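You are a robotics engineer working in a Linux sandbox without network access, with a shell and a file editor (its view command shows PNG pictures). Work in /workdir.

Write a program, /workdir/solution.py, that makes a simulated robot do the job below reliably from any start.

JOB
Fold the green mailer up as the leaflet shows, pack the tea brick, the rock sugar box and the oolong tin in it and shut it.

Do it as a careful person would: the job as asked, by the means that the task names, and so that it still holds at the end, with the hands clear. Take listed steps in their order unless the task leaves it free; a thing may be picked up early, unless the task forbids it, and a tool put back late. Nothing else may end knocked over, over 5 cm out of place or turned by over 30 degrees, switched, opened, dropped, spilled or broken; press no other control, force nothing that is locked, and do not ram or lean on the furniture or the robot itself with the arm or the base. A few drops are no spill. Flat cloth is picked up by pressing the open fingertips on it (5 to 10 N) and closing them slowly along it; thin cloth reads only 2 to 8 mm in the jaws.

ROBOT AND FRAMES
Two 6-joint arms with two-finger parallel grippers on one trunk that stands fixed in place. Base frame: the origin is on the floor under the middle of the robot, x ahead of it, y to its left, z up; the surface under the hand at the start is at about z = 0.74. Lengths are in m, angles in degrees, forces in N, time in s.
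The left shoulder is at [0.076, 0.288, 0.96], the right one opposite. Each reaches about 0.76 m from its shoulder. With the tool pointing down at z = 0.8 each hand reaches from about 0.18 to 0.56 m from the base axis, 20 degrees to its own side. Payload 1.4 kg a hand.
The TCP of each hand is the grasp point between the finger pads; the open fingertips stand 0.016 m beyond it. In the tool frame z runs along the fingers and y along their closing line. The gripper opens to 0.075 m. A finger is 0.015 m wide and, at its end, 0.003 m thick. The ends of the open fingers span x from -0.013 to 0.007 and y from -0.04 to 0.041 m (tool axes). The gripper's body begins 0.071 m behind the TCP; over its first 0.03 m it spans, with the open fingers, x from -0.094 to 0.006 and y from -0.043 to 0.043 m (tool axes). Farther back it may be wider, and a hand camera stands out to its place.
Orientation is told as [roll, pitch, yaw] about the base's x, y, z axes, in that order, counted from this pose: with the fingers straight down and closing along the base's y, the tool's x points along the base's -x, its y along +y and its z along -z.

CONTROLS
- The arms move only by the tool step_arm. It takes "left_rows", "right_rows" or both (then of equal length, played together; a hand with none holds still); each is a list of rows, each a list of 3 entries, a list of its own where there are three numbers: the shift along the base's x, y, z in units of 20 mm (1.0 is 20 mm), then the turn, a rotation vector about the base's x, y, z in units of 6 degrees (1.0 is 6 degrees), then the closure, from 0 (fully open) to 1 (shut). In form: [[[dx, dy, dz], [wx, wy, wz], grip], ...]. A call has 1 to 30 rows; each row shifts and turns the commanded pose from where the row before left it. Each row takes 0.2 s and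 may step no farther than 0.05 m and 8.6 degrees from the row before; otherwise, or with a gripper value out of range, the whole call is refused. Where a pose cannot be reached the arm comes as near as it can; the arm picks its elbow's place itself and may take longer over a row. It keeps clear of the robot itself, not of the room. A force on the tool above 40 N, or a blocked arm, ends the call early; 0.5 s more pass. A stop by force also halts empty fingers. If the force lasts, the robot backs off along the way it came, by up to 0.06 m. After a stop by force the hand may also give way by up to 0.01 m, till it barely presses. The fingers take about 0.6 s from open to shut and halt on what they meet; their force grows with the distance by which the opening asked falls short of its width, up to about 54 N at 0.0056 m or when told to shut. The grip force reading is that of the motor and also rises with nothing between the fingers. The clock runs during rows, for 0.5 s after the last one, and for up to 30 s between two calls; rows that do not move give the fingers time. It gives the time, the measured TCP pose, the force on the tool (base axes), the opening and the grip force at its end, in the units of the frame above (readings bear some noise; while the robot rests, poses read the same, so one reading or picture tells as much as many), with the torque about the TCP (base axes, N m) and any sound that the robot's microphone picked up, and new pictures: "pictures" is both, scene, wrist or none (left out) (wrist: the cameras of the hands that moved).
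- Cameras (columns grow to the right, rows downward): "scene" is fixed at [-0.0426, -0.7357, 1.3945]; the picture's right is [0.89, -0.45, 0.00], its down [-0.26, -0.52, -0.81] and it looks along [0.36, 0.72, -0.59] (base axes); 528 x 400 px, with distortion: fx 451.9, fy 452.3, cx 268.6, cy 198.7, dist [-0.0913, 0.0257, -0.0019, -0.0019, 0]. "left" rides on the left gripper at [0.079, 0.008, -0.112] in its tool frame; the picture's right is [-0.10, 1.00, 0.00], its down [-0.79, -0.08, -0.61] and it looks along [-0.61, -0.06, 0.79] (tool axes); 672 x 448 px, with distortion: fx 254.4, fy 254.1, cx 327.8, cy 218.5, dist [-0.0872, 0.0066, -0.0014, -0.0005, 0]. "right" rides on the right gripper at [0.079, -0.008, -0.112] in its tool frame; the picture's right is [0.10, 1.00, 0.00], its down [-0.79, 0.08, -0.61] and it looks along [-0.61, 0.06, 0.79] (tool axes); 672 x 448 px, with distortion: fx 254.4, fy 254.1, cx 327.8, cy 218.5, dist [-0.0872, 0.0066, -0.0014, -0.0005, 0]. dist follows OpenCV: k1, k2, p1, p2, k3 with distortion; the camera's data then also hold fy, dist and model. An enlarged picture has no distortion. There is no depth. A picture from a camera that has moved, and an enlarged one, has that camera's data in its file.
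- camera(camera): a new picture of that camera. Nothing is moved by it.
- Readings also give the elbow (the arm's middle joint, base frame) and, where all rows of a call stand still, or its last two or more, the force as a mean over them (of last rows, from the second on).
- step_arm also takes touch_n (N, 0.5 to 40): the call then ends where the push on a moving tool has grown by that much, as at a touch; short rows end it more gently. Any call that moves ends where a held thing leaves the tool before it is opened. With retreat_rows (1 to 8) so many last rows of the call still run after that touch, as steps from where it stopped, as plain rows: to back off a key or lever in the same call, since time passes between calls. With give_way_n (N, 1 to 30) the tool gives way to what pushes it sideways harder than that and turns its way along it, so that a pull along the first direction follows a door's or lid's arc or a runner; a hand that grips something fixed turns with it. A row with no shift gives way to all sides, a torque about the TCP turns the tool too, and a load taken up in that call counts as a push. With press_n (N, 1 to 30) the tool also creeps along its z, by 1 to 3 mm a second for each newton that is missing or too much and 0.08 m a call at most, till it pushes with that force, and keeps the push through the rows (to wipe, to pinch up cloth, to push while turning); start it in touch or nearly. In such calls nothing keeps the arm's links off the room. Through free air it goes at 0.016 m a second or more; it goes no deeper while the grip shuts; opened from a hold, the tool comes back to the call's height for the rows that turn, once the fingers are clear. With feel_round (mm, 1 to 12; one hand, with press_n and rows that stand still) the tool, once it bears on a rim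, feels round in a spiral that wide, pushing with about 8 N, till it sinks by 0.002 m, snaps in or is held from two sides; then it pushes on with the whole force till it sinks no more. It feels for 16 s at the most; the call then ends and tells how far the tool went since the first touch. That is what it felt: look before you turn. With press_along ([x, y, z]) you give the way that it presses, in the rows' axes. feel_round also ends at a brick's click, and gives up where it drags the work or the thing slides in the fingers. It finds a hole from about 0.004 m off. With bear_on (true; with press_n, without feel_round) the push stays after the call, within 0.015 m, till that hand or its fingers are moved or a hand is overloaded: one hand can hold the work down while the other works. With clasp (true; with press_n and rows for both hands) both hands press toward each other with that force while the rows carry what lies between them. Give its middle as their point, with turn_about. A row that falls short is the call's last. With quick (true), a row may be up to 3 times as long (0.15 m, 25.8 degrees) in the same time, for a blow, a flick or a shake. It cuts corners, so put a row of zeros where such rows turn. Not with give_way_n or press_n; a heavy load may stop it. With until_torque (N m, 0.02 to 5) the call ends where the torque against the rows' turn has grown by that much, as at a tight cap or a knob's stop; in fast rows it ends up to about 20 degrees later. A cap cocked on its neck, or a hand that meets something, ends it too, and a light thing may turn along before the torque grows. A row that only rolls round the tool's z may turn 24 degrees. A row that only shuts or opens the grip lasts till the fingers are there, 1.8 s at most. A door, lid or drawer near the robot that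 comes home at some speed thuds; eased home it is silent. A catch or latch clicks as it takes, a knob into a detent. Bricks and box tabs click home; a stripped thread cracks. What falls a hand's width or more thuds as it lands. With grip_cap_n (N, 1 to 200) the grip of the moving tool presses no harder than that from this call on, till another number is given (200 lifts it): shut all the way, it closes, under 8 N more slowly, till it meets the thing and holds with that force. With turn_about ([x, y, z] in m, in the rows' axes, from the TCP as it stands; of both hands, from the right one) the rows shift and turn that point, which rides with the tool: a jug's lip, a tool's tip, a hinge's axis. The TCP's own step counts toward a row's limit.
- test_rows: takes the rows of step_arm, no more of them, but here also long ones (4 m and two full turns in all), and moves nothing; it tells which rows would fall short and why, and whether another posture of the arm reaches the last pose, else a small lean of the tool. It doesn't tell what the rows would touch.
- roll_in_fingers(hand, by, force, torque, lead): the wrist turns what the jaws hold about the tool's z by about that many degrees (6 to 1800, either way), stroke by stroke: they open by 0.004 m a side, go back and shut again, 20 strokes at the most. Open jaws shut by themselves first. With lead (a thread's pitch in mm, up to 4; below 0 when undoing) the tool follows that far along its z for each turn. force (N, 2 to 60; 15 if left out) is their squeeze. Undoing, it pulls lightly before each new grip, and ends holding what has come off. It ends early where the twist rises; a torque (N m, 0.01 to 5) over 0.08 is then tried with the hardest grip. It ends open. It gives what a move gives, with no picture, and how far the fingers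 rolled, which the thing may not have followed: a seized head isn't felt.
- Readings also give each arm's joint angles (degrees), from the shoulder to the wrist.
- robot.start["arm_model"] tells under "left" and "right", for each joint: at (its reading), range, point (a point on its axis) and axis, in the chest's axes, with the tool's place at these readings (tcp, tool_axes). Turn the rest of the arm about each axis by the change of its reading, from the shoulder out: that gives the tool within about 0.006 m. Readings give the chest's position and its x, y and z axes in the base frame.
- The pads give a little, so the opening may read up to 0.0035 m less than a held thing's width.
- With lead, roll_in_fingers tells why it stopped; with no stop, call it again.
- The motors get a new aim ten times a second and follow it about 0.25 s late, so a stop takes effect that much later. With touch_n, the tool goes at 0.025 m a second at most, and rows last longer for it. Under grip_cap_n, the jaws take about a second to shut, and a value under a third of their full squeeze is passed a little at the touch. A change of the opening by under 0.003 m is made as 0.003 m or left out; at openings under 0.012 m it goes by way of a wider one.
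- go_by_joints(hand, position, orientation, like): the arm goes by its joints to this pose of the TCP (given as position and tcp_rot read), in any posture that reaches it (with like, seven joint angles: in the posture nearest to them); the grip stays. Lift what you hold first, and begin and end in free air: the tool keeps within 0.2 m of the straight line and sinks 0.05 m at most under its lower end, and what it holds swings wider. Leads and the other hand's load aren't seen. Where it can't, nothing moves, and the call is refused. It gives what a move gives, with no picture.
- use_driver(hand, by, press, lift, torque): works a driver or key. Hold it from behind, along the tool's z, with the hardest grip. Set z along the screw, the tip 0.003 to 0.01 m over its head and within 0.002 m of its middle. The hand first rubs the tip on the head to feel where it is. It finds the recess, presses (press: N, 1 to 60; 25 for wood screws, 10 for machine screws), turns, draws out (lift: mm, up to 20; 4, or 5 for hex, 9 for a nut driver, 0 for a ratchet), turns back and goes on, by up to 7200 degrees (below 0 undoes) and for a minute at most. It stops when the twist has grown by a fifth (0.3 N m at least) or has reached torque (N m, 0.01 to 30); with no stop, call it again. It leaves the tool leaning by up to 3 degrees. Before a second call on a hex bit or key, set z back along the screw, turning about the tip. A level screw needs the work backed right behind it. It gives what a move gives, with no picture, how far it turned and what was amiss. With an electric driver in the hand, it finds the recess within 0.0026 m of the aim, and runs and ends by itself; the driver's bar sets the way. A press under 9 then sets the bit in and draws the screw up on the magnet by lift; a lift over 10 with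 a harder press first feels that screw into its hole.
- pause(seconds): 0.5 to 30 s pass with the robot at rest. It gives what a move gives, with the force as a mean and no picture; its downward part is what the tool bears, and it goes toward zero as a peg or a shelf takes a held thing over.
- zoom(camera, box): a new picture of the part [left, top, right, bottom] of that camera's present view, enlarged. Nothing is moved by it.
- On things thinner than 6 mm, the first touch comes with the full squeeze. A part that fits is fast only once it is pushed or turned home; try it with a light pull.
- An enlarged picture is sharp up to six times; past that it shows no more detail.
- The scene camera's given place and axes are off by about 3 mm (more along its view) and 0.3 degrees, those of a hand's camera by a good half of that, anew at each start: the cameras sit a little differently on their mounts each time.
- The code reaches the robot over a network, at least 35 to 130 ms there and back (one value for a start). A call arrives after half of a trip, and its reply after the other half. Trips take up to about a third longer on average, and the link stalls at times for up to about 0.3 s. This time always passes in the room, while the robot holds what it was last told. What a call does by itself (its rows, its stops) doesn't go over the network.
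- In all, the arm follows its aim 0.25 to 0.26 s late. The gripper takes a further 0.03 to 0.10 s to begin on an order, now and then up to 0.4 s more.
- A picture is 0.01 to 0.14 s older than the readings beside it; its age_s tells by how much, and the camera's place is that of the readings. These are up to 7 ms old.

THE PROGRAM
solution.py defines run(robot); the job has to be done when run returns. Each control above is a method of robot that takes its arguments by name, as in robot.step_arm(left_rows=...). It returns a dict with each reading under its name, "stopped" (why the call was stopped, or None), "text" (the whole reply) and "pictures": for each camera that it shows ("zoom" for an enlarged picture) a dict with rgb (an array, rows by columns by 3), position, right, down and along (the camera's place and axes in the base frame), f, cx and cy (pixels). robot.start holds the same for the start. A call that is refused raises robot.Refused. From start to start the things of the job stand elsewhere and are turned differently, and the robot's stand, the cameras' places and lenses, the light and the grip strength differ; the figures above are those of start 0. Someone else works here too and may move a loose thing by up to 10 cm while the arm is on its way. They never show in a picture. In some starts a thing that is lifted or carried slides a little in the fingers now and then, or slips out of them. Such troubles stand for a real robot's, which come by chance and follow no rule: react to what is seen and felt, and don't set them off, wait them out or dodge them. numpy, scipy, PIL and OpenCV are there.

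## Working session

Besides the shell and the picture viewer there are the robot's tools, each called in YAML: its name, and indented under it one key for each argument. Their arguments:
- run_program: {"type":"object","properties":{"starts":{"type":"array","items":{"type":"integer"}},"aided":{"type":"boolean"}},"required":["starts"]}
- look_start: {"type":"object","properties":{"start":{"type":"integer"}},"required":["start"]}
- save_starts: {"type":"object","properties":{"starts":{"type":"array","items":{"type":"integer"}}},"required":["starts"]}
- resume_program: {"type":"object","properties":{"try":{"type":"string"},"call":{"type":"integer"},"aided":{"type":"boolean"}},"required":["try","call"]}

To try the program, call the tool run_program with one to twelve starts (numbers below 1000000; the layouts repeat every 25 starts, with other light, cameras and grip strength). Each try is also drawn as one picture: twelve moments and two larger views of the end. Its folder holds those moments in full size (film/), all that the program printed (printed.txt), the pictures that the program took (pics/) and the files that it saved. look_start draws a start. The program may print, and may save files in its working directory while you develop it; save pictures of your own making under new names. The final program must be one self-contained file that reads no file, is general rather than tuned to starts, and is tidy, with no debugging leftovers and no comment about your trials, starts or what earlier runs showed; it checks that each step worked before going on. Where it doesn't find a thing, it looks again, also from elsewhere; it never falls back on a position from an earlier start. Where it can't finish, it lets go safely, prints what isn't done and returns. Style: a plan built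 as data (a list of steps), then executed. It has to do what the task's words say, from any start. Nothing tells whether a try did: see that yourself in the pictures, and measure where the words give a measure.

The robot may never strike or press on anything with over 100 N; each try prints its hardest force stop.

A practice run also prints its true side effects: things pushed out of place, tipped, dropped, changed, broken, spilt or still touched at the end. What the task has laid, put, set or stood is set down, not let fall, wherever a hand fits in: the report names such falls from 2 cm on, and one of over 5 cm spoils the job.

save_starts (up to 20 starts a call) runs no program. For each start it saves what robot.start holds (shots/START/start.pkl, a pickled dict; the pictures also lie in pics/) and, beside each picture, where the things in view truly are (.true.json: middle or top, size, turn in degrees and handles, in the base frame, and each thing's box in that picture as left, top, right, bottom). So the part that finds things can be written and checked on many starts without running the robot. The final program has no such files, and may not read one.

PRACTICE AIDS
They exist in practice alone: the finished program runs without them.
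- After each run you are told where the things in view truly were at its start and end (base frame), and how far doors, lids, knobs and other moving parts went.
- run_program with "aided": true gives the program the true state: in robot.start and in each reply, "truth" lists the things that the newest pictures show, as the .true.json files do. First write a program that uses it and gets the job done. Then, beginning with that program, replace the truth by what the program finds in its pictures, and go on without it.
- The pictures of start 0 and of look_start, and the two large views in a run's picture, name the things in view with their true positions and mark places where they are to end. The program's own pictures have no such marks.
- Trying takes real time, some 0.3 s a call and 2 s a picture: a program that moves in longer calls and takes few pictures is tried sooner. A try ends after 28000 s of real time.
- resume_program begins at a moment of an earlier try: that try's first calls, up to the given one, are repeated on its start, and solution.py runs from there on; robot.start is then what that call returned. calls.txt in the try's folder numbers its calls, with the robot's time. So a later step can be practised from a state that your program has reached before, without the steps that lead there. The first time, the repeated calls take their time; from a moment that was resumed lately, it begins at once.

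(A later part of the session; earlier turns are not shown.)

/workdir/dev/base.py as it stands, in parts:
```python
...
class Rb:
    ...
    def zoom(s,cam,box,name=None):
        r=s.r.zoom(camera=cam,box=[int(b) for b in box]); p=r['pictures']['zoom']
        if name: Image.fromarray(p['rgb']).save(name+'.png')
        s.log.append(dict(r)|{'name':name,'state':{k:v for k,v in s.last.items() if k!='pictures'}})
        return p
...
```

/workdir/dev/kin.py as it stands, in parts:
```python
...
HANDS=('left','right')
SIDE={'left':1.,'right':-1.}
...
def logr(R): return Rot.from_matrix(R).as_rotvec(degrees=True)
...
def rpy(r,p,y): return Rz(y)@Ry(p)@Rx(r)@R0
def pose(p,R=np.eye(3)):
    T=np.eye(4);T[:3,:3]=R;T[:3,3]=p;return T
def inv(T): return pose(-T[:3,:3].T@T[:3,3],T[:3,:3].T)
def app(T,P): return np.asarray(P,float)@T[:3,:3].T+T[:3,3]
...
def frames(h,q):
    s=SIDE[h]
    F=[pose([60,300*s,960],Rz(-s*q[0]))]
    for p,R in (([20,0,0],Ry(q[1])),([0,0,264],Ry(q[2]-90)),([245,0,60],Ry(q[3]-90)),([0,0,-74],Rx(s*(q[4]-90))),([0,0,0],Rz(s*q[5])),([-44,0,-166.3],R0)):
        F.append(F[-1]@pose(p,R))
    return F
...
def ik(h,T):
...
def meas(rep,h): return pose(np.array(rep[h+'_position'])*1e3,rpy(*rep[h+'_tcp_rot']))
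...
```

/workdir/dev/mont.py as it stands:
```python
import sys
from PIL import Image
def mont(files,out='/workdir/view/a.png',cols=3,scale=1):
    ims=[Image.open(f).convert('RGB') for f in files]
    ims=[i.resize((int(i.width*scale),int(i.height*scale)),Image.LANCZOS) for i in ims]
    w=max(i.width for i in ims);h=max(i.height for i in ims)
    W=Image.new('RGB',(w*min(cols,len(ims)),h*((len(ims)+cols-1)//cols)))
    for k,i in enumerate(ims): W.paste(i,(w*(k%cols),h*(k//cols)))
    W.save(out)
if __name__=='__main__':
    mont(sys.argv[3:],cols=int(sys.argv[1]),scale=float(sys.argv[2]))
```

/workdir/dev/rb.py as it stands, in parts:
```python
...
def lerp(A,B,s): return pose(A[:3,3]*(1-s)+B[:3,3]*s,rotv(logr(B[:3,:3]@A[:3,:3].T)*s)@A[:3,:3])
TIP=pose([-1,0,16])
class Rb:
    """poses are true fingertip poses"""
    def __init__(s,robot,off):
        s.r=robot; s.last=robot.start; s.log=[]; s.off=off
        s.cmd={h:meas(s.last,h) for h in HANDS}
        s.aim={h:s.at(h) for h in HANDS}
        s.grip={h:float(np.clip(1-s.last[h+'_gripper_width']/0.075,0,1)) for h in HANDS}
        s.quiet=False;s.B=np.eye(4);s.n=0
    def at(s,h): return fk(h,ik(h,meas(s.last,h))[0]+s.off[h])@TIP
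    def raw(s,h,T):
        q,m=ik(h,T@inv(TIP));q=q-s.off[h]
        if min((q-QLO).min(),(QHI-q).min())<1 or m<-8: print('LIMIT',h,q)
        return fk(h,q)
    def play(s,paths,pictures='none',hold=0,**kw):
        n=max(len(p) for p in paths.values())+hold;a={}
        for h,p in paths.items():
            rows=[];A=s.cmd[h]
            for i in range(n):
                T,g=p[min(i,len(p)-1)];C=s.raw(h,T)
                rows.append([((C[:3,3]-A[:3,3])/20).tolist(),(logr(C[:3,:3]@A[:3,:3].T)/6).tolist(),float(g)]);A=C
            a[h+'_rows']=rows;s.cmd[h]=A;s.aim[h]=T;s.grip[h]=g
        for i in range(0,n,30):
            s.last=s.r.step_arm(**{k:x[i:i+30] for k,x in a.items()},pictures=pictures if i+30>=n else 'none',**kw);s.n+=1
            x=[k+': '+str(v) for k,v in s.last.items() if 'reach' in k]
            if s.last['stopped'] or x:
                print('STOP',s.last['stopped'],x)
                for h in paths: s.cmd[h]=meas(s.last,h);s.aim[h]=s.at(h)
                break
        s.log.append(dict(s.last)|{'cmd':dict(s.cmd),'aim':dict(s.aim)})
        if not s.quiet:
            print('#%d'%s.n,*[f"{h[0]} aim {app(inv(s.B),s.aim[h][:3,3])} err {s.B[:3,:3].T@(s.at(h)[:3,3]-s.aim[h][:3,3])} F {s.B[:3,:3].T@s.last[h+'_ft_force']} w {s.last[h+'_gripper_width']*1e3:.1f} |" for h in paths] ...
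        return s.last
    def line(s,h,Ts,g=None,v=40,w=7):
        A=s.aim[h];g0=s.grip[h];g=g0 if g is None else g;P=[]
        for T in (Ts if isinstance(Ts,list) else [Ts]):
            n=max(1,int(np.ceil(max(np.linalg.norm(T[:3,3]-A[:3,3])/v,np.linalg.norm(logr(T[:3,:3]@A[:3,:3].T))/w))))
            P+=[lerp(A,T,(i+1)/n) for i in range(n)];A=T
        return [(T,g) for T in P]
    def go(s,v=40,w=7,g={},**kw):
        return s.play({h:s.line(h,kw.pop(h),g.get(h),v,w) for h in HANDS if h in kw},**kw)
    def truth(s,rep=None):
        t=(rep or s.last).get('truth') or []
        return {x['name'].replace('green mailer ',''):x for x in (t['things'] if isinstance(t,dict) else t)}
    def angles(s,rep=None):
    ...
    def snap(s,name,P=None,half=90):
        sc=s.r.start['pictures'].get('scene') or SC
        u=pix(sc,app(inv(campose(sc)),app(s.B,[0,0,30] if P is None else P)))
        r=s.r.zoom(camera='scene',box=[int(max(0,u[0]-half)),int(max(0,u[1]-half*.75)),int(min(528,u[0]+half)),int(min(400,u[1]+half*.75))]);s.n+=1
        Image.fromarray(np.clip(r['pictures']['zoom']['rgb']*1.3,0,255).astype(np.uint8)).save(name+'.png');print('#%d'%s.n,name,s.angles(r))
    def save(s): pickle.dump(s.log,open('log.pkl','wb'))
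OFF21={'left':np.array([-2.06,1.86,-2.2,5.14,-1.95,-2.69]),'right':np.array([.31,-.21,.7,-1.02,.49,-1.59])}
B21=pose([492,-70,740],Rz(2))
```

run_program:
  starts: [21]
  aided: true

```text
start 21: the program ran to its end; ended at 43 s after 31 calls; force stops 0; side effects: gift is still touched; picture: runs/008_start21/film.png
truly, at the start (base frame, m): green mailer middle [0.492, -0.07, 0.741], turned 2.0 degrees; tea brick middle [0.368, -0.311, 0.749], turned -57.0 degrees; green mailer inside top [0.492, -0.066, 0.743], turned 2.0 degrees; rock sugar box middle [0.5, -0.269, 0.75], turned 40.0 degrees; oolong tin middle [0.342, 0.217, 0.75], turned -101.0 degrees; green mailer left back ear middle [0.369, 0.013, 0.741], turned to 0.0 degrees (shut 90.0, open 0.0); green mailer left lid wing middle [0.379, 0.102, 0.741], turned to 0.0 degrees (shut 90.0, open 0.0); green mailer left inner wall middle [0.301, -0.075, 0.741], turned to 0.0 degrees (shut 90.0, open 0.0); green mailer left wall top middle [0.333, -0.075, 0.741], turned to 0.0 degrees (shut 90.0, open 0.0); green mailer left outer wall middle [0.365, -0.074, 0.741], turned to -0.0 degrees (shut 90.0, open 0.0); green mailer left front ear middle [0.374, -0.16, 0.741], turned to -0.0 degrees (shut 90.0, open 0.0); green mailer back wall middle [0.49, 0.018, 0.741], turned to -0.0 degrees (shut 90.0, open 0.0); green mailer front wall middle [0.495, -0.158, 0.741], turned to 0.0 degrees (shut 90.0, open 0.0); green mailer lid middle [0.488, 0.104, 0.741], turned to -0.0 degrees (shut 90.0, open 0.0); green mailer tuck flap middle [0.486, 0.187, 0.741], turned to -0.0 degrees (shut 90.0, open 0.0); green mailer right front ear middle [0.616, -0.154, 0.741], turned to -0.0 degrees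 (shut 90.0, open 0.0)
truly, at the end (base frame, m): green mailer middle [0.492, -0.07, 0.741], turned 2.0 degrees; tea brick middle [0.368, -0.311, 0.749], turned -57.0 degrees; green mailer inside top [0.492, -0.066, 0.743], turned 2.0 degrees; rock sugar box middle [0.5, -0.269, 0.75], turned 40.0 degrees; oolong tin middle [0.342, 0.217, 0.75], turned -101.0 degrees; green mailer back wall middle [0.49, 0.018, 0.741], turned to 0.0 degrees (shut 90.0, open 0.0); green mailer left back ear middle [0.369, 0.013, 0.741], turned to 0.0 degrees (shut 90.0, open 0.0); green mailer front wall middle [0.495, -0.158, 0.742], turned to -0.0 degrees (shut 90.0, open 0.0); green mailer left outer wall middle [0.365, -0.074, 0.741], turned to 0.0 degrees (shut 90.0, open 0.0); green mailer left front ear middle [0.374, -0.16, 0.742], turned to 0.0 degrees (shut 90.0, open 0.0); green mailer left wall top middle [0.333, -0.075, 0.741], turned to -0.0 degrees (shut 90.0, open 0.0); green mailer lid middle [0.488, 0.104, 0.741], turned to -0.0 degrees (shut 90.0, open 0.0); green mailer left lid wing middle [0.379, 0.102, 0.741], turned to 0.0 degrees (shut 90.0, open 0.0); green mailer left inner wall middle [0.301, -0.075, 0.741], turned to 0.0 degrees (shut 90.0, open 0.0); green mailer right back ear middle [0.611, 0.02, 0.742], turned to 0.0 degrees (shut 90.0, open 0.0); green mailer right outer wall middle [0.62, -0.067, 0.741], turned to -0.0 degrees (shut 90.0, open 0.0)
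truly, parts that move: green mailer left back ear turns from 90 (shut) to 0 (open) degrees: 0 at the start, 0 to 0 on the way, 0 at the end; green mailer left lid wing turns from 90 (shut) to 0 (open) degrees: 0 at the start, 0 to 0 on the way, 0 at the end; green mailer left inner wall turns from 90 (shut) to 0 (open) degrees: 0 at the start, 0 to 0 on the way, 0 at the end; green mailer left wall top turns from 90 (shut) to 0 (open) degrees: 0 at the start, 0 to 0 on the way, -0 at the end; green mailer left outer wall turns from 90 (shut) to 0 (open) degrees: -0 at the start, -0 to -0 on the way, 0 at the end; green mailer left front ear turns from 90 (shut) to 0 (open) degrees: -0 at the start, -0 to -0 on the way, 0 at the end; green mailer back wall turns from 90 (shut) to 0 (open) degrees: -0 at the start, -0 to -0 on the way, 0 at the end; green mailer front wall turns from 90 (shut) to 0 (open) degrees: 0 at the start, 0 to 0 on the way, -0 at the end
.5] F [-0.1  0.6  0.7] w 0.0 |  box[0. 0. 1.] y2.0 t0
#6 l aim [-50.  45.   0.] err [ 0.8 -1.4  2.9] F [ 0.5 -0.1  0.2] w 0.0 | r aim [ -40. -135.    0.] err [-0.2 -0.7  3.5] F [-0.3  0.3 -0.4] w 0.0 |  box[0. 0. 1.] y2.0 t0
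#7 l aim [-50.  45.  -3.] err [ 1.1 -1.4  4.3] F [-0.7 -0.7  1. ] w 0.0 | r aim [ -40. -135.   -3.] err [-0.1 -0.7  3.3] F [-0.5  0.6  0.9] w 0.0 |  box[0. 0. 1.] y2.0 t0
#8 l aim [-50.  45.  -6.] err [ 1.  -1.3  7. ] F [-0.9  0.6  2.1] w 0.0 | r aim [ -40. -135.   -6.] err [ 0.4 -0.8  4.4] F [0.4 0.3 1.5] w 0.0 |  box[0. 0. 1.] y2.0 t0
#9 l aim [-50.  45. -10.] err [ 1.  -1.4 10.7] F [0.1 0.7 3.3] w 0.0 | r aim [ -40. -135.   -6.] err [ 0.4 -0.8  4.4] F [1.  0.6 1.8] w 0.0 |  box[0. 0. 1.] y2.0 t0
#10 l aim [-50.  45. -15.] err [ 0.8 -1.6 15.3] F [-0.3  0.4  4.8] w 0.0 | r aim [ -40. -135.   -6.] err [ 0.4 -0.8  4.4] F [ 0.7 -0.4  1.6] w 0.0 |  box[0. 0. 1.] y2.0 t0
#11 a0  box[0. 0. 1.] y2.0 t0
#12 r aim [ -40. -135.   -1.] err [-0.8 -0.9 -0.1] F [ 0.7 -0.5 -0.5] w 0.0 |  box[0. 0. 1.] y2.0 t0
#13 r aim [ -40. -125.   -1.] err [ 0.  -2.1  0.7] F [ 0.2 -0.6  0.2] w 0.0 |  box[0. 0. 1.] y2.0 t0
#14 r aim [ -40. -120.   -1.] err [-0.1 -1.6  1. ] F [-0.6  0.   0.4] w 0.0 |  box[0. 0. 1.] y2.0 t0
#15 r aim [ -40. -115.   -1.] err [-0.8 -2.5  1.2] F [ 0.6  0.4 -0.2] w 0.0 |  box[0. 0. 1.] y2.0 t0
#16 r aim [ -40. -110.   -1.] err [ 0.5 -5.2  1.8] F [ 0.1 -0.2  2. ] w 0.0 |  box[0. 0. 1.] y2.0 t0
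#17 r aim [ -40. -105.   -1.] err [ 0.5 -9.8  1.8] F [ 0.1 -2.5  2.1] w 0.0 |  box[0. 0. 2.] y2.0 t0
#18 a1  box[0. 0. 2.] y2.0 t0
#19 r aim [ -40.  -105.3    8.2] err [-2.2 -2.4 -5.5] F [ 0.1 -1.3 -0.5] w 0.0 |  box[0. 0. 1.] y2.0 t0
#20 r aim [ -40.  -103.2   16.1] err [-2.1 -2.6 -4.9] F [ 1.3 -0.5 -0.7] w 0.0 |  box[0. 0. 1.] y2.0 t0
#21 r aim [-40.  -99.7  23.5] err [-2.1 -2.6 -5. ] F [ 0.3 -0.1  0.6] w 0.0 |  box[0. 0. 1.] y2.0 t0
#22 a30  box[0. 0. 1.] y2.0 t0
#23 r aim [-40.  -92.2  33.2] err [-1.7 -2.9 -5. ] F [ 1.2 -0.1 -0.6] w 0.0 |  box[0. 0. 1.] y2.0 t0
#24 r aim [-40.  -82.5  40.7] err [ 0.2 -2.5 -3.7] F [-0.7 -0.4  0. ] w 0.0 |  box[0. 0. 1.] y2.0 t0
#25 r aim [-40.  -71.2  45.4] err [-1.  -2.6 -3.9] F [ 1.   0.1 -0.8] w 0.0 |  box[0. 0. 1.] y2.0 t0
#26 r aim [-40. -59.  47.] err [-1.  -2.1 -0.9] F [-0.5 -0.1 -0.1] w 0.0 |  box[0. 0. 1.] y2.0 t0
#27 a90  box[0. 0. 1.] y2.0 t0
#28 r aim [ -40. -140.   50.] err [-2.2  0.2 -2.5] F [ 0.6 -1.  -0.3] w 0.0 |  box[0. 0. 1.] y2.0 t0
#29 b0  box[0. 0. 1.] y2.0 t0
#30 b1  box[0. 0. 1.] y2.0 t0
```

```bash
cd /workdir; cat >> dev/rb.py <<'E'
def wsnap(b,h,name,half=56):
    r=b.r.zoom(camera=h,box=[328-half+(-5 if h=='left' else 5),195-half*2//3,328+half+(-5 if h=='left' else 5),195+half*2//3]);b.n+=1
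    Image.fromarray(np.clip(r['pictures']['zoom']['rgb']*1.3,0,255).astype(np.uint8)).save(name+'.png')
E
cat > dev/e5.py <<'E'
def run(robot):
    b=Rb(robot,OFF21);B=b.B=B21
    P=lambda x,y,z,r=0,p=0,yw=0:B@pose([x,y,z],rpy(r,p,yw))
    b.quiet=True
    b.go(left=P(-50,60,100,0,0,0),right=P(-40,-150,100,0,0,0),g={'left':1,'right':1})
    b.go(left=P(-50,35,20,-15,0,0),right=P(-40,-135,20,15,0,0),hold=2)
    b.go(left=P(-50,35,-35,-15,0,0),v=10)
    b.quiet=False
    r=40
    b.go(right=P(-40,-135,10,r,0,0),hold=2)
    b.go(right=P(-40,-135,-8,r,0,0),hold=2)
    wsnap(b,'right','w0')
    for y in (-120,-110,-100,-90):
        b.go(right=P(-40,y,-8,r,0,0),hold=2)
    wsnap(b,'right','w1')
    for i,z in enumerate((-2,4,10,16,22,30)):
        b.go(right=P(-40,-90,z,r,0,0),hold=1,v=5)
        if i in(0,1,2,4): wsnap(b,'right','w2%d'%i)
    b.save()
E
cat dev/kin.py dev/rb.py dev/e5.py > solution.py
```

```text
(no output)
```

run_program:
  starts: [21]
  aided: true

```text
start 21: the program ran to its end; ended at 21 s after 21 calls; force stops 0; side effects: gift is still touched; picture: runs/009_start21/film.png
truly, at the start (base frame, m): green mailer middle [0.492, -0.07, 0.741], turned 2.0 degrees; tea brick middle [0.368, -0.311, 0.749], turned -57.0 degrees; green mailer inside top [0.492, -0.066, 0.743], turned 2.0 degrees; rock sugar box middle [0.5, -0.269, 0.75], turned 40.0 degrees; oolong tin middle [0.342, 0.217, 0.75], turned -101.0 degrees; green mailer left back ear middle [0.369, 0.013, 0.741], turned to 0.0 degrees (shut 90.0, open 0.0); green mailer left lid wing middle [0.379, 0.102, 0.741], turned to 0.0 degrees (shut 90.0, open 0.0); green mailer left inner wall middle [0.301, -0.075, 0.741], turned to 0.0 degrees (shut 90.0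, open 0.0); green mailer left wall top middle [0.333, -0.075, 0.741], turned to 0.0 degrees (shut 90.0, open 0.0); green mailer left outer wall middle [0.365, -0.074, 0.741], turned to -0.0 degrees (shut 90.0, open 0.0); green mailer left front ear middle [0.374, -0.16, 0.741], turned to -0.0 degrees (shut 90.0, open 0.0); green mailer back wall middle [0.49, 0.018, 0.741], turned to -0.0 degrees (shut 90.0, open 0.0); green mailer front wall middle [0.495, -0.158, 0.741], turned to 0.0 degrees (shut 90.0, open 0.0); green mailer lid middle [0.488, 0.104, 0.741], turned to -0.0 degrees (shut 90.0, open 0.0); green mailer tuck flap middle [0.486, 0.187, 0.741], turned to -0.0 degrees (shut 90.0, open 0.0); green mailer right front ear middle [0.616, -0.154, 0.741], turned to -0.0 degrees (shut 90.0, open 0.0)
truly, at the end (base frame, m): green mailer middle [0.493, -0.071, 0.741], turned 2.0 degrees; tea brick middle [0.368, -0.311, 0.749], turned -57.0 degrees; green mailer inside top [0.493, -0.067, 0.743], turned 2.0 degrees; rock sugar box middle [0.5, -0.269, 0.75], turned 40.0 degrees; oolong tin middle [0.342, 0.217, 0.75], turned -101.0 degrees; green mailer front wall middle [0.495, -0.158, 0.742], turned to -0.0 degrees (shut 90.0, open 0.0); green mailer back wall middle [0.49, 0.017, 0.741], turned to 0.0 degrees (shut 90.0, open 0.0); green mailer left front ear middle [0.374, -0.161, 0.742], turned to 0.0 degrees (shut 90.0, open 0.0); green mailer left outer wall middle [0.365, -0.074, 0.742], turned to 0.0 degrees (shut 90.0, open 0.0); green mailer left back ear middle [0.369, 0.013, 0.742], turned to 0.0 degrees (shut 90.0, open 0.0); green mailer left wall top middle [0.333, -0.075, 0.742], turned to -0.0 degrees (shut 90.0, open 0.0); green mailer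 lid middle [0.488, 0.104, 0.741], turned to -0.0 degrees (shut 90.0, open 0.0); green mailer left inner wall middle [0.301, -0.076, 0.742], turned to -0.0 degrees (shut 90.0, open 0.0); green mailer left lid wing middle [0.38, 0.102, 0.742], turned to 0.0 degrees (shut 90.0, open 0.0); green mailer right front ear middle [0.616, -0.154, 0.742], turned to 0.0 degrees (shut 90.0, open 0.0); green mailer right back ear middle [0.611, 0.019, 0.742], turned to 0.0 degrees (shut 90.0, open 0.0)
truly, parts that move: green mailer left back ear turns from 90 (shut) to 0 (open) degrees: 0 at the start, 0 to 0 on the way, 0 at the end; green mailer left lid wing turns from 90 (shut) to 0 (open) degrees: 0 at the start, 0 to 0 on the way, 0 at the end; green mailer left inner wall turns from 90 (shut) to 0 (open) degrees: 0 at the start, 0 to 0 on the way, -0 at the end; green mailer left wall top turns from 90 (shut) to 0 (open) degrees: 0 at the start, 0 to 0 on the way, -0 at the end; green mailer left outer wall turns from 90 (shut) to 0 (open) degrees: -0 at the start, -0 to -0 on the way, 0 at the end; green mailer left front ear turns from 90 (shut) to 0 (open) degrees: -0 at the start, -0 to -0 on the way, 0 at the end; green mailer back wall turns from 90 (shut) to 0 (open) degrees: -0 at the start, -0 to -0 on the way, 0 at the end; green mailer front wall turns from 90 (shut) to 0 (open) degrees: 0 at the start, 0 to 0 on the way, -0 at the end
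#4 r aim [ -40. -135.   10.] err [-0.1  0.4  2. ] F [0.  0.6 0.4] w 0.0 |  box[ 1. -1.  1.] y2.0 t0
#5 r aim [ -40. -135.   -8.] err [-0.6  0.2  6.9] F [-0.4 -0.7  2.6] w 0.0 |  box[ 1. -1.  1.] y2.0 t0
#7 r aim [ -40. -120.   -8.] err [ 1.  -9.5  7. ] F [ 0.6 -3.   3.8] w 0.0 |  box[ 1. -1.  1.] y2.0 t0
#8 r aim [ -40. -110.   -8.] err [ 3.7 -9.9  6.9] F [ 1.2 -2.7  2.1] w 0.0 |  box[ 1. -1.  1.] y2.0 t0
#9 r aim [ -40. -100.   -8.] err [  4.6 -15.9   6.9] F [ 0.8 -5.8  4.4] w 0.0 |  box[ 1. -1.  1.] y2.0 t0
#10 r aim [-40. -90.  -8.] err [  4.6 -24.9   6.8] F [-0.5 -8.7  6.4] w 0.0 |  box[ 1. -1.  1.] y2.0 t0
#12 r aim [-40. -90.  -2.] err [  4.7 -24.9   1.2] F [ 0.3 -8.2  4.2] w 0.0 |  box[ 1. -1.  1.] y2.0 t0
#14 r aim [-40. -90.   4.] err [  4.7 -24.8  -4.7] F [-0.1 -7.3  2.4] w 0.0 |  box[ 1. -1.  1.] y2.0 t0
#16 r aim [-40. -90.  10.] err [  3.6 -24.9 -10.2] F [ 1.1 -5.1 -0.4] w 0.0 |  box[ 1. -1.  1.] y2.0 t0
#18 r aim [-40. -90.  16.] err [-1.4 -2.2 -3.7] F [-0.1 -0.6  0. ] w 0.0 |  box[ 1. -1.  1.] y2.0 t0
#19 r aim [-40. -90.  22.] err [-2.  -1.9 -5.3] F [ 0.9 -0.5 -0.8] w 0.0 |  box[ 1. -1.  1.] y2.0 t0
#21 r aim [-40. -90.  30.] err [-2.4 -1.7 -5.6] F [-0.1 -0.7 -0.1] w 0.0 |  box[ 1. -1.  1.] y2.0 t0
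```

```bash
cd /workdir; python3 dev/mont.py 3 0.8 $(ls -d runs/* | tail -1)/w*.png
```

```text
(no output)
```

View /workdir/view/a.png

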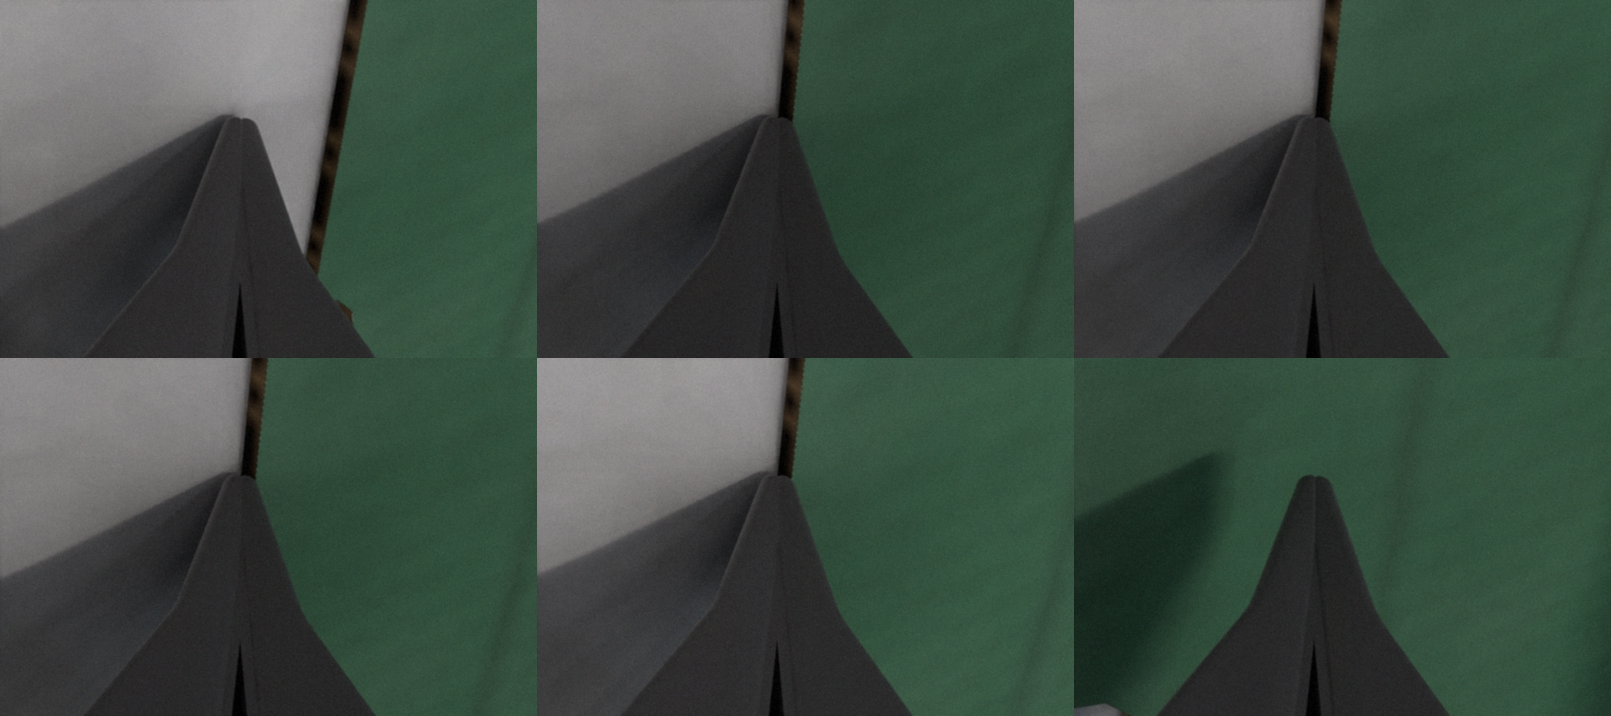

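```bash
cd /workdir; cat > dev/e5.py <<'E'
def run(robot):
    b=Rb(robot,OFF21);B=b.B=B21
    P=lambda x,y,z,r=0,p=0,yw=0:B@pose([x,y,z],rpy(r,p,yw))
    F=lambda *a:P(*a)@pose([0,37.5,0])
    b.quiet=True
    b.go(left=P(-50,60,100,0,0,0),right=P(-40,-150,100,0,0,0),g={'left':1,'right':0})
    b.go(left=P(-50,50,20,-25,0,0),right=P(-40,-135,40,15,0,0),hold=2)
    b.go(left=P(-50,50,-40,-25,0,0),v=10)
    for r in (10,30,50):
        b.quiet=True
        b.go(right=F(-40,-135,20,r,0,0),hold=1)
        b.go(right=F(-40,-128,5,r,0,0),hold=1)
        b.go(right=F(-40,-128,-6,r,0,0),hold=1)
        b.quiet=False
        b.go(right=F(-40,-95,-6,r,0,0),hold=2,v=5)
        for i,z in enumerate((6,12,18,24)):
            b.go(right=F(-40,-95,z,r,0,0),hold=1,v=3)
        b.snap('a%d'%r,[0,-60,20])
        b.quiet=True
        b.go(right=F(-40,-135,24,r,0,0),hold=1)
    b.save()
E
cat dev/kin.py dev/rb.py dev/e5.py > solution.py
```

```text
(no output)
```

run_program:
  starts: [21]
  aided: true

```text
start 21: the program ran to its end; ended at 40 s after 33 calls; force stops 0; side effects: gift is still touched; picture: runs/010_start21/film.png
truly, at the start (base frame, m): green mailer middle [0.492, -0.07, 0.741], turned 2.0 degrees; tea brick middle [0.368, -0.311, 0.749], turned -57.0 degrees; green mailer inside top [0.492, -0.066, 0.743], turned 2.0 degrees; rock sugar box middle [0.5, -0.269, 0.75], turned 40.0 degrees; oolong tin middle [0.342, 0.217, 0.75], turned -101.0 degrees; green mailer left back ear middle [0.369, 0.013, 0.741], turned to 0.0 degrees (shut 90.0, open 0.0); green mailer left lid wing middle [0.379, 0.102, 0.741], turned to 0.0 degrees (shut 90.0, open 0.0); green mailer left inner wall middle [0.301, -0.075, 0.741], turned to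 0.0 degrees (shut 90.0, open 0.0); green mailer left wall top middle [0.333, -0.075, 0.741], turned to 0.0 degrees (shut 90.0, open 0.0); green mailer left outer wall middle [0.365, -0.074, 0.741], turned to -0.0 degrees (shut 90.0, open 0.0); green mailer left front ear middle [0.374, -0.16, 0.741], turned to -0.0 degrees (shut 90.0, open 0.0); green mailer back wall middle [0.49, 0.018, 0.741], turned to -0.0 degrees (shut 90.0, open 0.0); green mailer front wall middle [0.495, -0.158, 0.741], turned to 0.0 degrees (shut 90.0, open 0.0); green mailer lid middle [0.488, 0.104, 0.741], turned to -0.0 degrees (shut 90.0, open 0.0); green mailer tuck flap middle [0.486, 0.187, 0.741], turned to -0.0 degrees (shut 90.0, open 0.0); green mailer right front ear middle [0.616, -0.154, 0.741], turned to -0.0 degrees (shut 90.0, open 0.0)
truly, at the end (base frame, m): green mailer middle [0.498, -0.078, 0.741], turned 2.0 degrees; tea brick middle [0.368, -0.311, 0.749], turned -57.0 degrees; green mailer inside top [0.498, -0.074, 0.743], turned 2.0 degrees; rock sugar box middle [0.502, -0.263, 0.75], turned 40.0 degrees; oolong tin middle [0.342, 0.217, 0.75], turned -101.0 degrees; green mailer back wall middle [0.495, 0.01, 0.741], turned to -0.0 degrees (shut 90.0, open 0.0); green mailer front wall middle [0.5, -0.166, 0.742], turned to 0.8 degrees (shut 90.0, open 0.0); green mailer left back ear middle [0.374, 0.005, 0.742], turned to 0.0 degrees (shut 90.0, open 0.0); green mailer left front ear middle [0.379, -0.168, 0.742], turned to -0.0 degrees (shut 90.0, open 0.0); green mailer left outer wall middle [0.37, -0.082, 0.742], turned to 0.4 degrees (shut 90.0, open 0.0); green mailer lid middle [0.493, 0.096, 0.742], turned to 0.2 degrees (shut 90.0, open 0.0);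 green mailer left wall top middle [0.338, -0.083, 0.742], turned to -0.0 degrees (shut 90.0, open 0.0); green mailer left lid wing middle [0.384, 0.094, 0.742], turned to 0.0 degrees (shut 90.0, open 0.0); green mailer left inner wall middle [0.306, -0.084, 0.742], turned to -0.0 degrees (shut 90.0, open 0.0); green mailer right back ear middle [0.616, 0.012, 0.742], turned to 0.0 degrees (shut 90.0, open 0.0); green mailer right front ear middle [0.621, -0.161, 0.742], turned to -0.0 degrees (shut 90.0, open 0.0)
truly, parts that move: green mailer left back ear turns from 90 (shut) to 0 (open) degrees: 0 at the start, 0 to 0 on the way, 0 at the end; green mailer left lid wing turns from 90 (shut) to 0 (open) degrees: 0 at the start, 0 to 0 on the way, 0 at the end; green mailer left inner wall turns from 90 (shut) to 0 (open) degrees: 0 at the start, 0 to 0 on the way, -0 at the end; green mailer left wall top turns from 90 (shut) to 0 (open) degrees: 0 at the start, 0 to 0 on the way, -0 at the end; green mailer left outer wall turns from 90 (shut) to 0 (open) degrees: -0 at the start, -0 to 0.8 on the way, 0.4 at the end; green mailer left front ear turns from 90 (shut) to 0 (open) degrees: -0 at the start, -0 to -0 on the way, -0 at the end; green mailer back wall turns from 90 (shut) to 0 (open) degrees: -0 at the start, -0 to 4.2 on the way, -0 at the end; green mailer front wall turns from 90 (shut) to 0 (open) degrees: 0 at the start, 0 to 4.1 on the way, 0.8 at the end
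#7 r aim [-40.  -58.1   0.5] err [  0.1 -25.1   1.7] F [-1.  -4.6  0.9] w 75.1 |  box[ 5. -7.  2.] y2.0 t0
#8 r aim [-40.  -58.1  12.5] err [ -0.  -25.1  -8.5] F [ 1.2 -3.6 -1.5] w 75.1 | fw=1 box[ 5. -7.  2.] y2.0 t0
#9 r aim [-40.  -58.1  18.5] err [  0.1 -24.8 -10.8] F [ 1.1 -3.9 -0.9] w 75.1 | bw=1 fw=2 box[ 5. -7.  2.] y2.0 t1
#10 r aim [-40.  -58.1  24.5] err [  0.1 -24.6  -9.5] F [ 1.1 -4.3 -1.2] w 75.1 | bw=3 fw=4 box[ 5. -7.  4.] y2.0 t3
#11 r aim [-40.  -58.1  30.5] err [  0.2 -24.4 -10.7] F [ 0.6 -3.9 -2.1] w 75.1 | bw=4 fw=4 low=1 box[ 5. -7.  6.] y2.0 t4
#12 a10 bw=4 fw=4 low=1 box[ 5. -7.  6.] y2.0 t4
#17 r aim [-40.  -62.5  12.8] err [  3.1 -24.7   2.8] F [-0.  -6.2  2.9] w 75.1 | fw=1 box[ 5. -8.  1.] y2.0 t0
#18 r aim [-40.  -62.5  24.8] err [  3.1 -24.6  -8.5] F [ 1.3 -4.8  0.2] w 75.1 | fw=1 box[ 5. -8.  1.] y2.0 t0
#19 r aim [-40.  -62.5  30.8] err [  3.  -24.3 -13. ] F [ 0.6 -4.9 -1.6] w 75.1 | fw=2 box[ 5. -8.  2.] y2.0 t0
#20 r aim [-40.  -62.5  36.8] err [  2.8 -24.2 -13.2] F [ 0.5 -4.5 -0.9] w 75.1 | bw=2 fw=3 box[ 5. -8.  3.] y2.0 t2
#21 r aim [-40.  -62.5  42.8] err [  3.  -24.  -13.5] F [ 0.3 -4.3 -1.1] w 75.1 | bw=3 fw=4 low=1 box[ 5. -8.  5.] y2.0 t3
#22 a30 bw=3 fw=4 low=1 box[ 5. -8.  5.] y2.0 t3
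#27 r aim [-40.  -70.9  22.7] err [  4.8 -24.1   5.9] F [-0.7 -9.2  7.2] w 75.1 |  box[ 6. -8.  2.] y2.0 t0
#28 r aim [-40.  -70.9  34.7] err [  4.6 -24.1  -5.7] F [ 0.3 -6.4  2.1] w 75.1 |  box[ 6. -8.  2.] y2.0 t0
#29 r aim [-40.  -70.9  40.7] err [  4.1 -23.5 -11.7] F [-0.2 -6.   0.9] w 75.1 |  box[ 6. -8.  2.] y2.0 t0
#30 r aim [-40.  -70.9  46.7] err [  3.6 -23.3 -14.6] F [-0.  -6.4  0.1] w 75.1 | fw=3 box[ 6. -8.  2.] y2.0 t0
#31 r aim [-40.  -70.9  52.7] err [  3.6 -22.9 -15.1] F [ 0.6 -6.4 -0.1] w 75.1 | bw=1 fw=4 box[ 6. -8.  3.] y2.0 t1
#32 a50 bw=1 fw=4 box[ 6. -8.  3.] y2.0 t1
```

```bash
cd /workdir; cat >> dev/kin.py <<'E'
def jac(h,q,p=None):
    F=frames(h,q);s=SIDE[h];p=F[-1][:3,3] if p is None else p
    A=np.array([F[j][:3,k]*g for j,(k,g) in enumerate(zip([2,1,1,1,0,2],[-s,1,1,1,s,s]))])
    return np.vstack([np.cross(A,p-np.array([f[:3,3] for f in F[:6]])).T/1e3,A.T])
E
cat > dev/stiff.py <<'E'
import sys;sys.path.insert(0,'dev')
from kin import *
import glob
np.set_printoptions(precision=2)
for h in HANDS:
  X=[];Y=[]
  for f in ['runs/008_start21','runs/009_start21','runs/010_start21']:
    for l in pickle.load(open(f+'/log.pkl','rb')):
        q=ik(h,meas(l,h))[0];qc=ik(h,l['cmd'][h])[0]
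        t=jac(h,q).T@np.r_[l[h+'_ft_force'],l[h+'_wrist_torque']]
        X.append(np.radians(q-qc));Y.append(t)
  X=np.array(X);Y=np.array(Y)
  for j in range(6):
    k=np.polyfit(X[:,j],Y[:,j],1);print(h,j,k,'res',np.std(Y[:,j]-np.polyval(k,X[:,j])),'range',np.degrees(X[:,j].min()),np.degrees(X[:,j].max()))
  if h=='right':
    for x,y in zip(X[-26:],Y[-26:]): print(np.degrees(x),y)
for s in (0,4,21):
  L=pickle.load(open(f'runs/007_start{s}/log.pkl','rb'))[:-1]
  for h in HANDS:
    E=np.array([ik(h,meas(l,h))[0]-ik(h,l['cmd'][h])[0] for l in L if h in l['pictures']]);print(s,h,'mean',E.mean(0),'max',abs(E).max(0))
E
python3 dev/stiff.py
```

```text
left 0 [73.16 -0.17] res 0.24836770266693645 range -0.6816874681815399 0.15423173583452865
left 1 [51.43 -0.84] res 1.0533315944635553 range -3.7301578672866995 2.051519448624525
left 2 [10.7  -1.09] res 0.42858236329832466 range -1.1471361960647641 6.182533695231822
left 3 [6.64 0.03] res 0.2506171882761743 range -8.420608323285563 3.687760542218413
left 4 [ 9.67 -0.08] res 0.09597348691198168 range -3.9395023086816114 0.42037429292552986
left 5 [7.46 0.02] res 0.03787380104007194 range -0.07210953737555315 0.40119323409091834
right 0 [68.63  0.04] res 0.26723721435274833 range -2.7848889111749133 0.49063933285318434
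right 1 [47.47 -0.1 ] res 0.5031784071137843 range -1.5623125934022113 1.0932577915823674
right 2 [33.6  -0.33] res 0.3234051291884493 range -0.5257240609658993 1.2729875590472375
right 3 [8.21 0.01] res 0.18059203243512384 range -0.9567660216367813 2.0755503601463374
right 4 [12.57 -0.07] res 0.11014348037861567 range -0.48063310117471053 4.604266703990952
right 5 [10.58  0.03] res 0.04927049022417538 range -1.2326621653473957 0.4722206031048594
[-0.27 -0.51  0.28  0.06 -0.11 -0.32] [-0.06  0.09  0.31  0.23 -0.02  0.02]
[-0.12 -0.73  0.19  0.33 -0.1  -0.17] [ 0.   -1.32 -0.48  0.29 -0.06  0.04]
[-1.45 -0.85  0.71  1.31  4.06 -1.19] [-1.7   0.09  0.6   0.56  0.75 -0.2 ]
[-1.42  0.38  0.93 -0.02  4.13 -1.16] [-1.58  0.52  0.16 -0.14  0.73 -0.19]
[-1.39  1.09  0.21  0.41  4.11 -1.23] [-1.65  0.32  0.12 -0.08  0.71 -0.24]
[-1.37  0.95  0.17  0.59  4.11 -1.21] [-1.9   0.46  0.2  -0.07  0.82 -0.17]
[-1.33  0.95  0.41  0.24  4.14 -1.17] [-1.61  0.88  0.51 -0.01  0.76 -0.21]
[ 0.21  0.02 -0.07  0.09  0.67  0.03] [ 0.16 -0.19 -0.4  -0.27 -0.04  0.01]
[ 0.15 -0.59  0.68 -0.38  0.26  0.09] [ 0.1  -0.13  0.24  0.27 -0.05  0.  ]
[-0.35 -0.82  0.53 -0.24  0.18 -0.26] [-0.36 -0.47 -0.47 -0.17  0.05 -0.  ]
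[-0.26 -0.87  0.29  0.22  0.27 -0.15] [-0.35 -1.95 -0.61  0.48 -0.14  0.1 ]
[-1.87 -1.29  0.13  1.73  3.87 -0.96] [-2.47 -0.97 -0.27  0.28  0.88 -0.19]
[-1.73  0.06  0.36  0.13  4.18 -1.05] [-2.08 -0.23 -0.33 -0.18  0.81 -0.22]
[-1.53  0.5   0.54 -0.57  4.59 -0.97] [-2.02  0.6   0.26 -0.08  0.96 -0.26]
[-1.5   0.4   0.76 -0.74  4.6  -1.05] [-1.85  0.33  0.13 -0.06  0.85 -0.23]
[-1.48  0.55  0.57 -0.61  4.59 -1.03] [-1.77  0.45  0.25 -0.01  0.8  -0.2 ]
[ 0.37  0.29  0.6  -0.62  0.82  0.08] [-0.13 -0.08 -0.27 -0.21  0.04 -0.03]
[ 0.02 -0.22  0.18  0.01  0.31  0.12] [0.24 0.19 0.5  0.32 0.   0.02]
[-0.33 -0.08 -0.53  0.46  0.4  -0.26] [ 0.02 -0.21 -0.02  0.09 -0.03  0.  ]
[-0.47 -0.89 -0.28  0.9   0.2  -0.34] [-0.43 -1.68 -0.72  0.13 -0.2   0.05]
[-2.7  -1.56 -0.01  2.01  2.36 -0.45] [-3.54 -2.6  -0.99  0.45  0.53 -0.04]
[-2.54 -0.13 -0.05  0.59  2.87 -0.66] [-2.59 -0.87 -0.5   0.01  0.67 -0.13]
[-2.09  0.26  0.04 -0.09  3.97 -0.77] [-2.37 -0.34 -0.14  0.04  0.74 -0.17]
[-2.    0.45  0.3  -0.61  4.17 -0.79] [-2.56 -0.07 -0.07 -0.03  0.91 -0.2 ]
[-1.94  0.48  0.35 -0.76  4.18 -0.85] [-2.67 -0.08 -0.22 -0.14  0.93 -0.18]
[ 0.49 -1.06  1.27 -0.96  1.16  0.47] [ 0.24 -0.12 -0.14 -0.05 -0.08  0.03]
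0 left mean [-0.1  -0.5   0.64 -0.45 -0.02 -0.19] max [0.3  1.05 1.64 1.14 0.53 0.68]
0 right mean [ 0.07 -0.47  0.62 -0.07  0.06 -0.13] max [0.52 1.14 1.77 0.74 0.5  0.6 ]
4 left mean [-0.04 -0.11  0.18 -0.25 -0.08 -0.06] max [0.25 1.09 1.73 1.4  0.5  0.42]
4 right mean [ 0.16 -0.05  0.01  0.07  0.07 -0.07] max [0.41 0.93 1.42 0.94 0.47 0.58]
21 left mean [-0.02  0.04  0.31 -0.47 -0.06 -0.12] max [0.5  0.99 1.87 1.52 0.42 0.44]
21 right mean [-0.01 -0.16 -0.15  0.26  0.01  0.05] max [0.57 1.4  1.14 1.02 0.58 0.48]
```

```bash
cd /workdir; python3 - <<'E'
s=open('dev/rb.py').read()
s=s.replace("def raw(s,h,T):\n        q,m=ik(h,T@inv(TIP));q=q-s.off[h]","def raw(s,h,T,F):\n        q,m=ik(h,T@inv(TIP));q=q-s.off[h]+np.degrees(jac(h,q,app(T,s.pt[h]))[:3].T@F/KQ)")
s=s.replace("TIP=pose","KQ=np.array([80,80,80,10,10,10.])\nTIP=pose")
s=s.replace("s.quiet=False;s.B","s.F={h:np.zeros(3) for h in HANDS};s.pt={h:np.zeros(3) for h in HANDS};s.quiet=False;s.B")
s=s.replace("T,g=p[min(i,len(p)-1)];C=s.raw(h,T)","T,g,F=p[min(i,len(p)-1)];C=s.raw(h,T,F)")
s=s.replace("s.grip[h]=g\n","s.grip[h]=g;s.F[h]=F\n")
a=s.index("    def line(");b=s.index("    def truth(")
s=s[:a]+'''    def line(s,h,Ts,g=None,v=40,w=7):
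        A=s.aim[h];F0=s.F[h];g=s.grip[h] if g is None else g;P=[]
        for T in (Ts if isinstance(Ts,list) else [Ts]):
            F=np.zeros(3)
            if isinstance(T,tuple): T,F=T[0],s.B[:3,:3]@np.array(T[1],float)
            n=max(1,int(np.ceil(max(np.linalg.norm(F-F0)/4,np.linalg.norm(T[:3,3]-A[:3,3])/v,np.linalg.norm(logr(T[:3,:3]@A[:3,:3].T))/w))))
            P+=[(lerp(A,T,(i+1)/n),g,F0+(F-F0)*(i+1)/n) for i in range(n)];A=T;F0=F
        return P
    def go(s,v=40,w=6,g={},**kw):
        return s.play({h:s.line(h,kw.pop(h),g.get(h),v,w) for h in HANDS if h in kw},**kw)
'''+s[b:]
open('dev/rb.py','w').write(s)
E
cat > dev/e5.py <<'E'
def run(robot):
    b=Rb(robot,OFF21);B=b.B=B21
    P=lambda x,y,z,r=0,p=0,yw=0:B@pose([x,y,z],rpy(r,p,yw))
    F=lambda *a:P(*a)@pose([0,37.5,0])
    b.quiet=True;b.pt['right']=np.array([0,-37.5,0])
    b.go(left=P(0,60,100,0,0,0),right=P(-60,-130,100,0,0,0),g={'left':1,'right':0})
    b.go(left=P(10,15,20,-35,0,0),right=P(-60,-110,40,20,0,0),hold=2)
    b.go(left=P(10,15,0,-35,0,0),v=10)
    b.quiet=False
    b.go(left=(P(10,15,0,-35,0,0),[0,0,-14]),hold=2)
    r=20;x=-70
    b.quiet=True
    b.go(right=F(x,-128,5,r,0,0),hold=1)
    b.go(right=(F(x,-126,-1,r,0,0),[0,0,-1.5]),hold=1)
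    b.quiet=False
    b.go(right=(F(x,-116,-1,r,0,0),[0,6,-1.5]),hold=2,v=5)
    def arc(a,rad=57,fr=5,ft=2):
        t=np.radians(a);e=np.array([0,-np.cos(t),np.sin(t)]);n=np.array([0,np.sin(t),np.cos(t)])
        return F(*(np.array([x,-59,0])+rad*e),r,0,0),-fr*e+ft*n
    for a in (5,10,20,30,40):
        b.go(right=arc(a),hold=1,v=3)
    b.go(right=F(x,-135,36,r,0,0),hold=1)
    b.snap('a0',[0,-60,20])
    b.save()
E
cat dev/kin.py dev/rb.py dev/e5.py > solution.py
```

```text
(no output)
```

run_program:
  starts: [21]
  aided: true

```text
start 21: the program ran to its end; ended at 18 s after 14 calls; force stops 0; side effects: gift is still touched; picture: runs/011_start21/film.png
truly, at the start (base frame, m): green mailer middle [0.492, -0.07, 0.741], turned 2.0 degrees; tea brick middle [0.368, -0.311, 0.749], turned -57.0 degrees; green mailer inside top [0.492, -0.066, 0.743], turned 2.0 degrees; rock sugar box middle [0.5, -0.269, 0.75], turned 40.0 degrees; oolong tin middle [0.342, 0.217, 0.75], turned -101.0 degrees; green mailer left back ear middle [0.369, 0.013, 0.741], turned to 0.0 degrees (shut 90.0, open 0.0); green mailer left lid wing middle [0.379, 0.102, 0.741], turned to 0.0 degrees (shut 90.0, open 0.0); green mailer left inner wall middle [0.301, -0.075, 0.741], turned to 0.0 degrees (shut 90.0, open 0.0); green mailer left wall top middle [0.333, -0.075, 0.741], turned to 0.0 degrees (shut 90.0, open 0.0); green mailer left outer wall middle [0.365, -0.074, 0.741], turned to -0.0 degrees (shut 90.0, open 0.0); green mailer left front ear middle [0.374, -0.16, 0.741], turned to -0.0 degrees (shut 90.0, open 0.0); green mailer back wall middle [0.49, 0.018, 0.741], turned to -0.0 degrees (shut 90.0, open 0.0); green mailer front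 wall middle [0.495, -0.158, 0.741], turned to 0.0 degrees (shut 90.0, open 0.0); green mailer lid middle [0.488, 0.104, 0.741], turned to -0.0 degrees (shut 90.0, open 0.0); green mailer tuck flap middle [0.486, 0.187, 0.741], turned to -0.0 degrees (shut 90.0, open 0.0); green mailer right front ear middle [0.616, -0.154, 0.741], turned to -0.0 degrees (shut 90.0, open 0.0)
truly, at the end (base frame, m): green mailer middle [0.522, -0.103, 0.741], turned 4.0 degrees; tea brick middle [0.368, -0.311, 0.749], turned -57.0 degrees; green mailer inside top [0.522, -0.099, 0.743], turned 4.0 degrees; rock sugar box middle [0.5, -0.269, 0.75], turned 40.0 degrees; oolong tin middle [0.342, 0.217, 0.75], turned -101.0 degrees; green mailer back wall middle [0.516, -0.015, 0.741], turned to 0.0 degrees (shut 90.0, open 0.0); green mailer left front ear middle [0.408, -0.199, 0.741], turned to -0.0 degrees (shut 90.0, open 0.0); green mailer left outer wall middle [0.395, -0.113, 0.742], turned to 0.0 degrees (shut 90.0, open 0.0); green mailer left wall top middle [0.363, -0.115, 0.742], turned to -0.0 degrees (shut 90.0, open 0.0); green mailer left back ear middle [0.395, -0.026, 0.742], turned to 0.0 degrees (shut 90.0, open 0.0); green mailer lid middle [0.509, 0.071, 0.741], turned to 0.0 degrees (shut 90.0, open 0.0); green mailer front wall middle [0.529, -0.191, 0.742], turned to -0.0 degrees (shut 90.0, open 0.0); green mailer left inner wall middle [0.331, -0.118, 0.742], turned to 0.0 degrees (shut 90.0, open 0.0); green mailer right back ear middle [0.637, -0.008, 0.742], turned to 0.0 degrees (shut 90.0, open 0.0); green mailer right outer wall middle [0.65, -0.094, 0.742], turned to 0.0 degrees (shut 90.0, open 0.0); green mailer left lid wing middle [0.401,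 0.064, 0.742], turned to 0.0 degrees (shut 90.0, open 0.0)
truly, parts that move: green mailer left back ear turns from 90 (shut) to 0 (open) degrees: 0 at the start, 0 to 0 on the way, 0 at the end; green mailer left lid wing turns from 90 (shut) to 0 (open) degrees: 0 at the start, 0 to 0 on the way, 0 at the end; green mailer left inner wall turns from 90 (shut) to 0 (open) degrees: 0 at the start, 0 to 0 on the way, 0 at the end; green mailer left wall top turns from 90 (shut) to 0 (open) degrees: 0 at the start, 0 to 0 on the way, -0 at the end; green mailer left outer wall turns from 90 (shut) to 0 (open) degrees: -0 at the start, -0 to -0 on the way, 0 at the end; green mailer left front ear turns from 90 (shut) to 0 (open) degrees: -0 at the start, -0 to -0 on the way, -0 at the end; green mailer back wall turns from 90 (shut) to 0 (open) degrees: -0 at the start, -0 to -0 on the way, 0 at the end; green mailer front wall turns from 90 (shut) to 0 (open) degrees: 0 at the start, 0 to 0 on the way, -0 at the end
LIMIT left [37.6 69.6 16.  90.8 91.6 39.5]
LIMIT left [36.3 71.9 16.  87.9 91.8 38.6]
LIMIT left [35.2 74.1 16.  85.1 92.  37.8]
LIMIT left [34.2 75.3 16.  80.6 87.1 36.9]
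LIMIT left [33.1 76.8 16.  76.  82.2 36.3]
#4 l aim [10. 15.  0.] err [-0.2  1.4 -4.3] F [ 1.3 -1.2 13.2] w 0.0 |  box[ 29. -34.   1.] y4.0 t0
#7 r aim [-70.  -80.8  11.8] err [-0.3 27.5  8.3] F [ 1.3 -0.2 -0.5] w 75.1 |  box[ 29. -34.   1.] y4.0 t0
#8 r aim [-70.  -80.5  17.8] err [-0.5 25.3  9.5] F [ 0.2 -0.3 -0.8] w 75.1 |  box[ 29. -34.   1.] y4.0 t0
#9 r aim [-70.  -79.9  22.7] err [-0.8 26.3  6.4] F [ 0.5 -0.3  0.5] w 75.1 |  box[ 29. -34.   1.] y4.0 t0
#10 r aim [-70.  -77.3  32.3] err [ 0.3 27.1  6.7] F [ 0.4 -0.  -1.1] w 75.1 |  box[ 29. -34.   1.] y4.0 t0
#11 r aim [-70.  -73.1  41.3] err [-1.2 25.2  4.6] F [ 1.1 -0.4 -1.1] w 75.1 |  box[ 29. -34.   1.] y4.0 t0
#12 r aim [-70.  -67.4  49.5] err [-1.6 23.   1.6] F [-0.3 -0.3 -0.6] w 75.1 |  box[ 29. -34.   1.] y4.0 t0
#13 r aim [-70.  -99.8  48.8] err [-2.4  0.9 -0.4] F [ 0.3  0.7 -0.8] w 75.1 |  box[ 29. -34.   1.] y4.0 t0
#14 a0  box[ 29. -34.   1.] y4.0 t0
```

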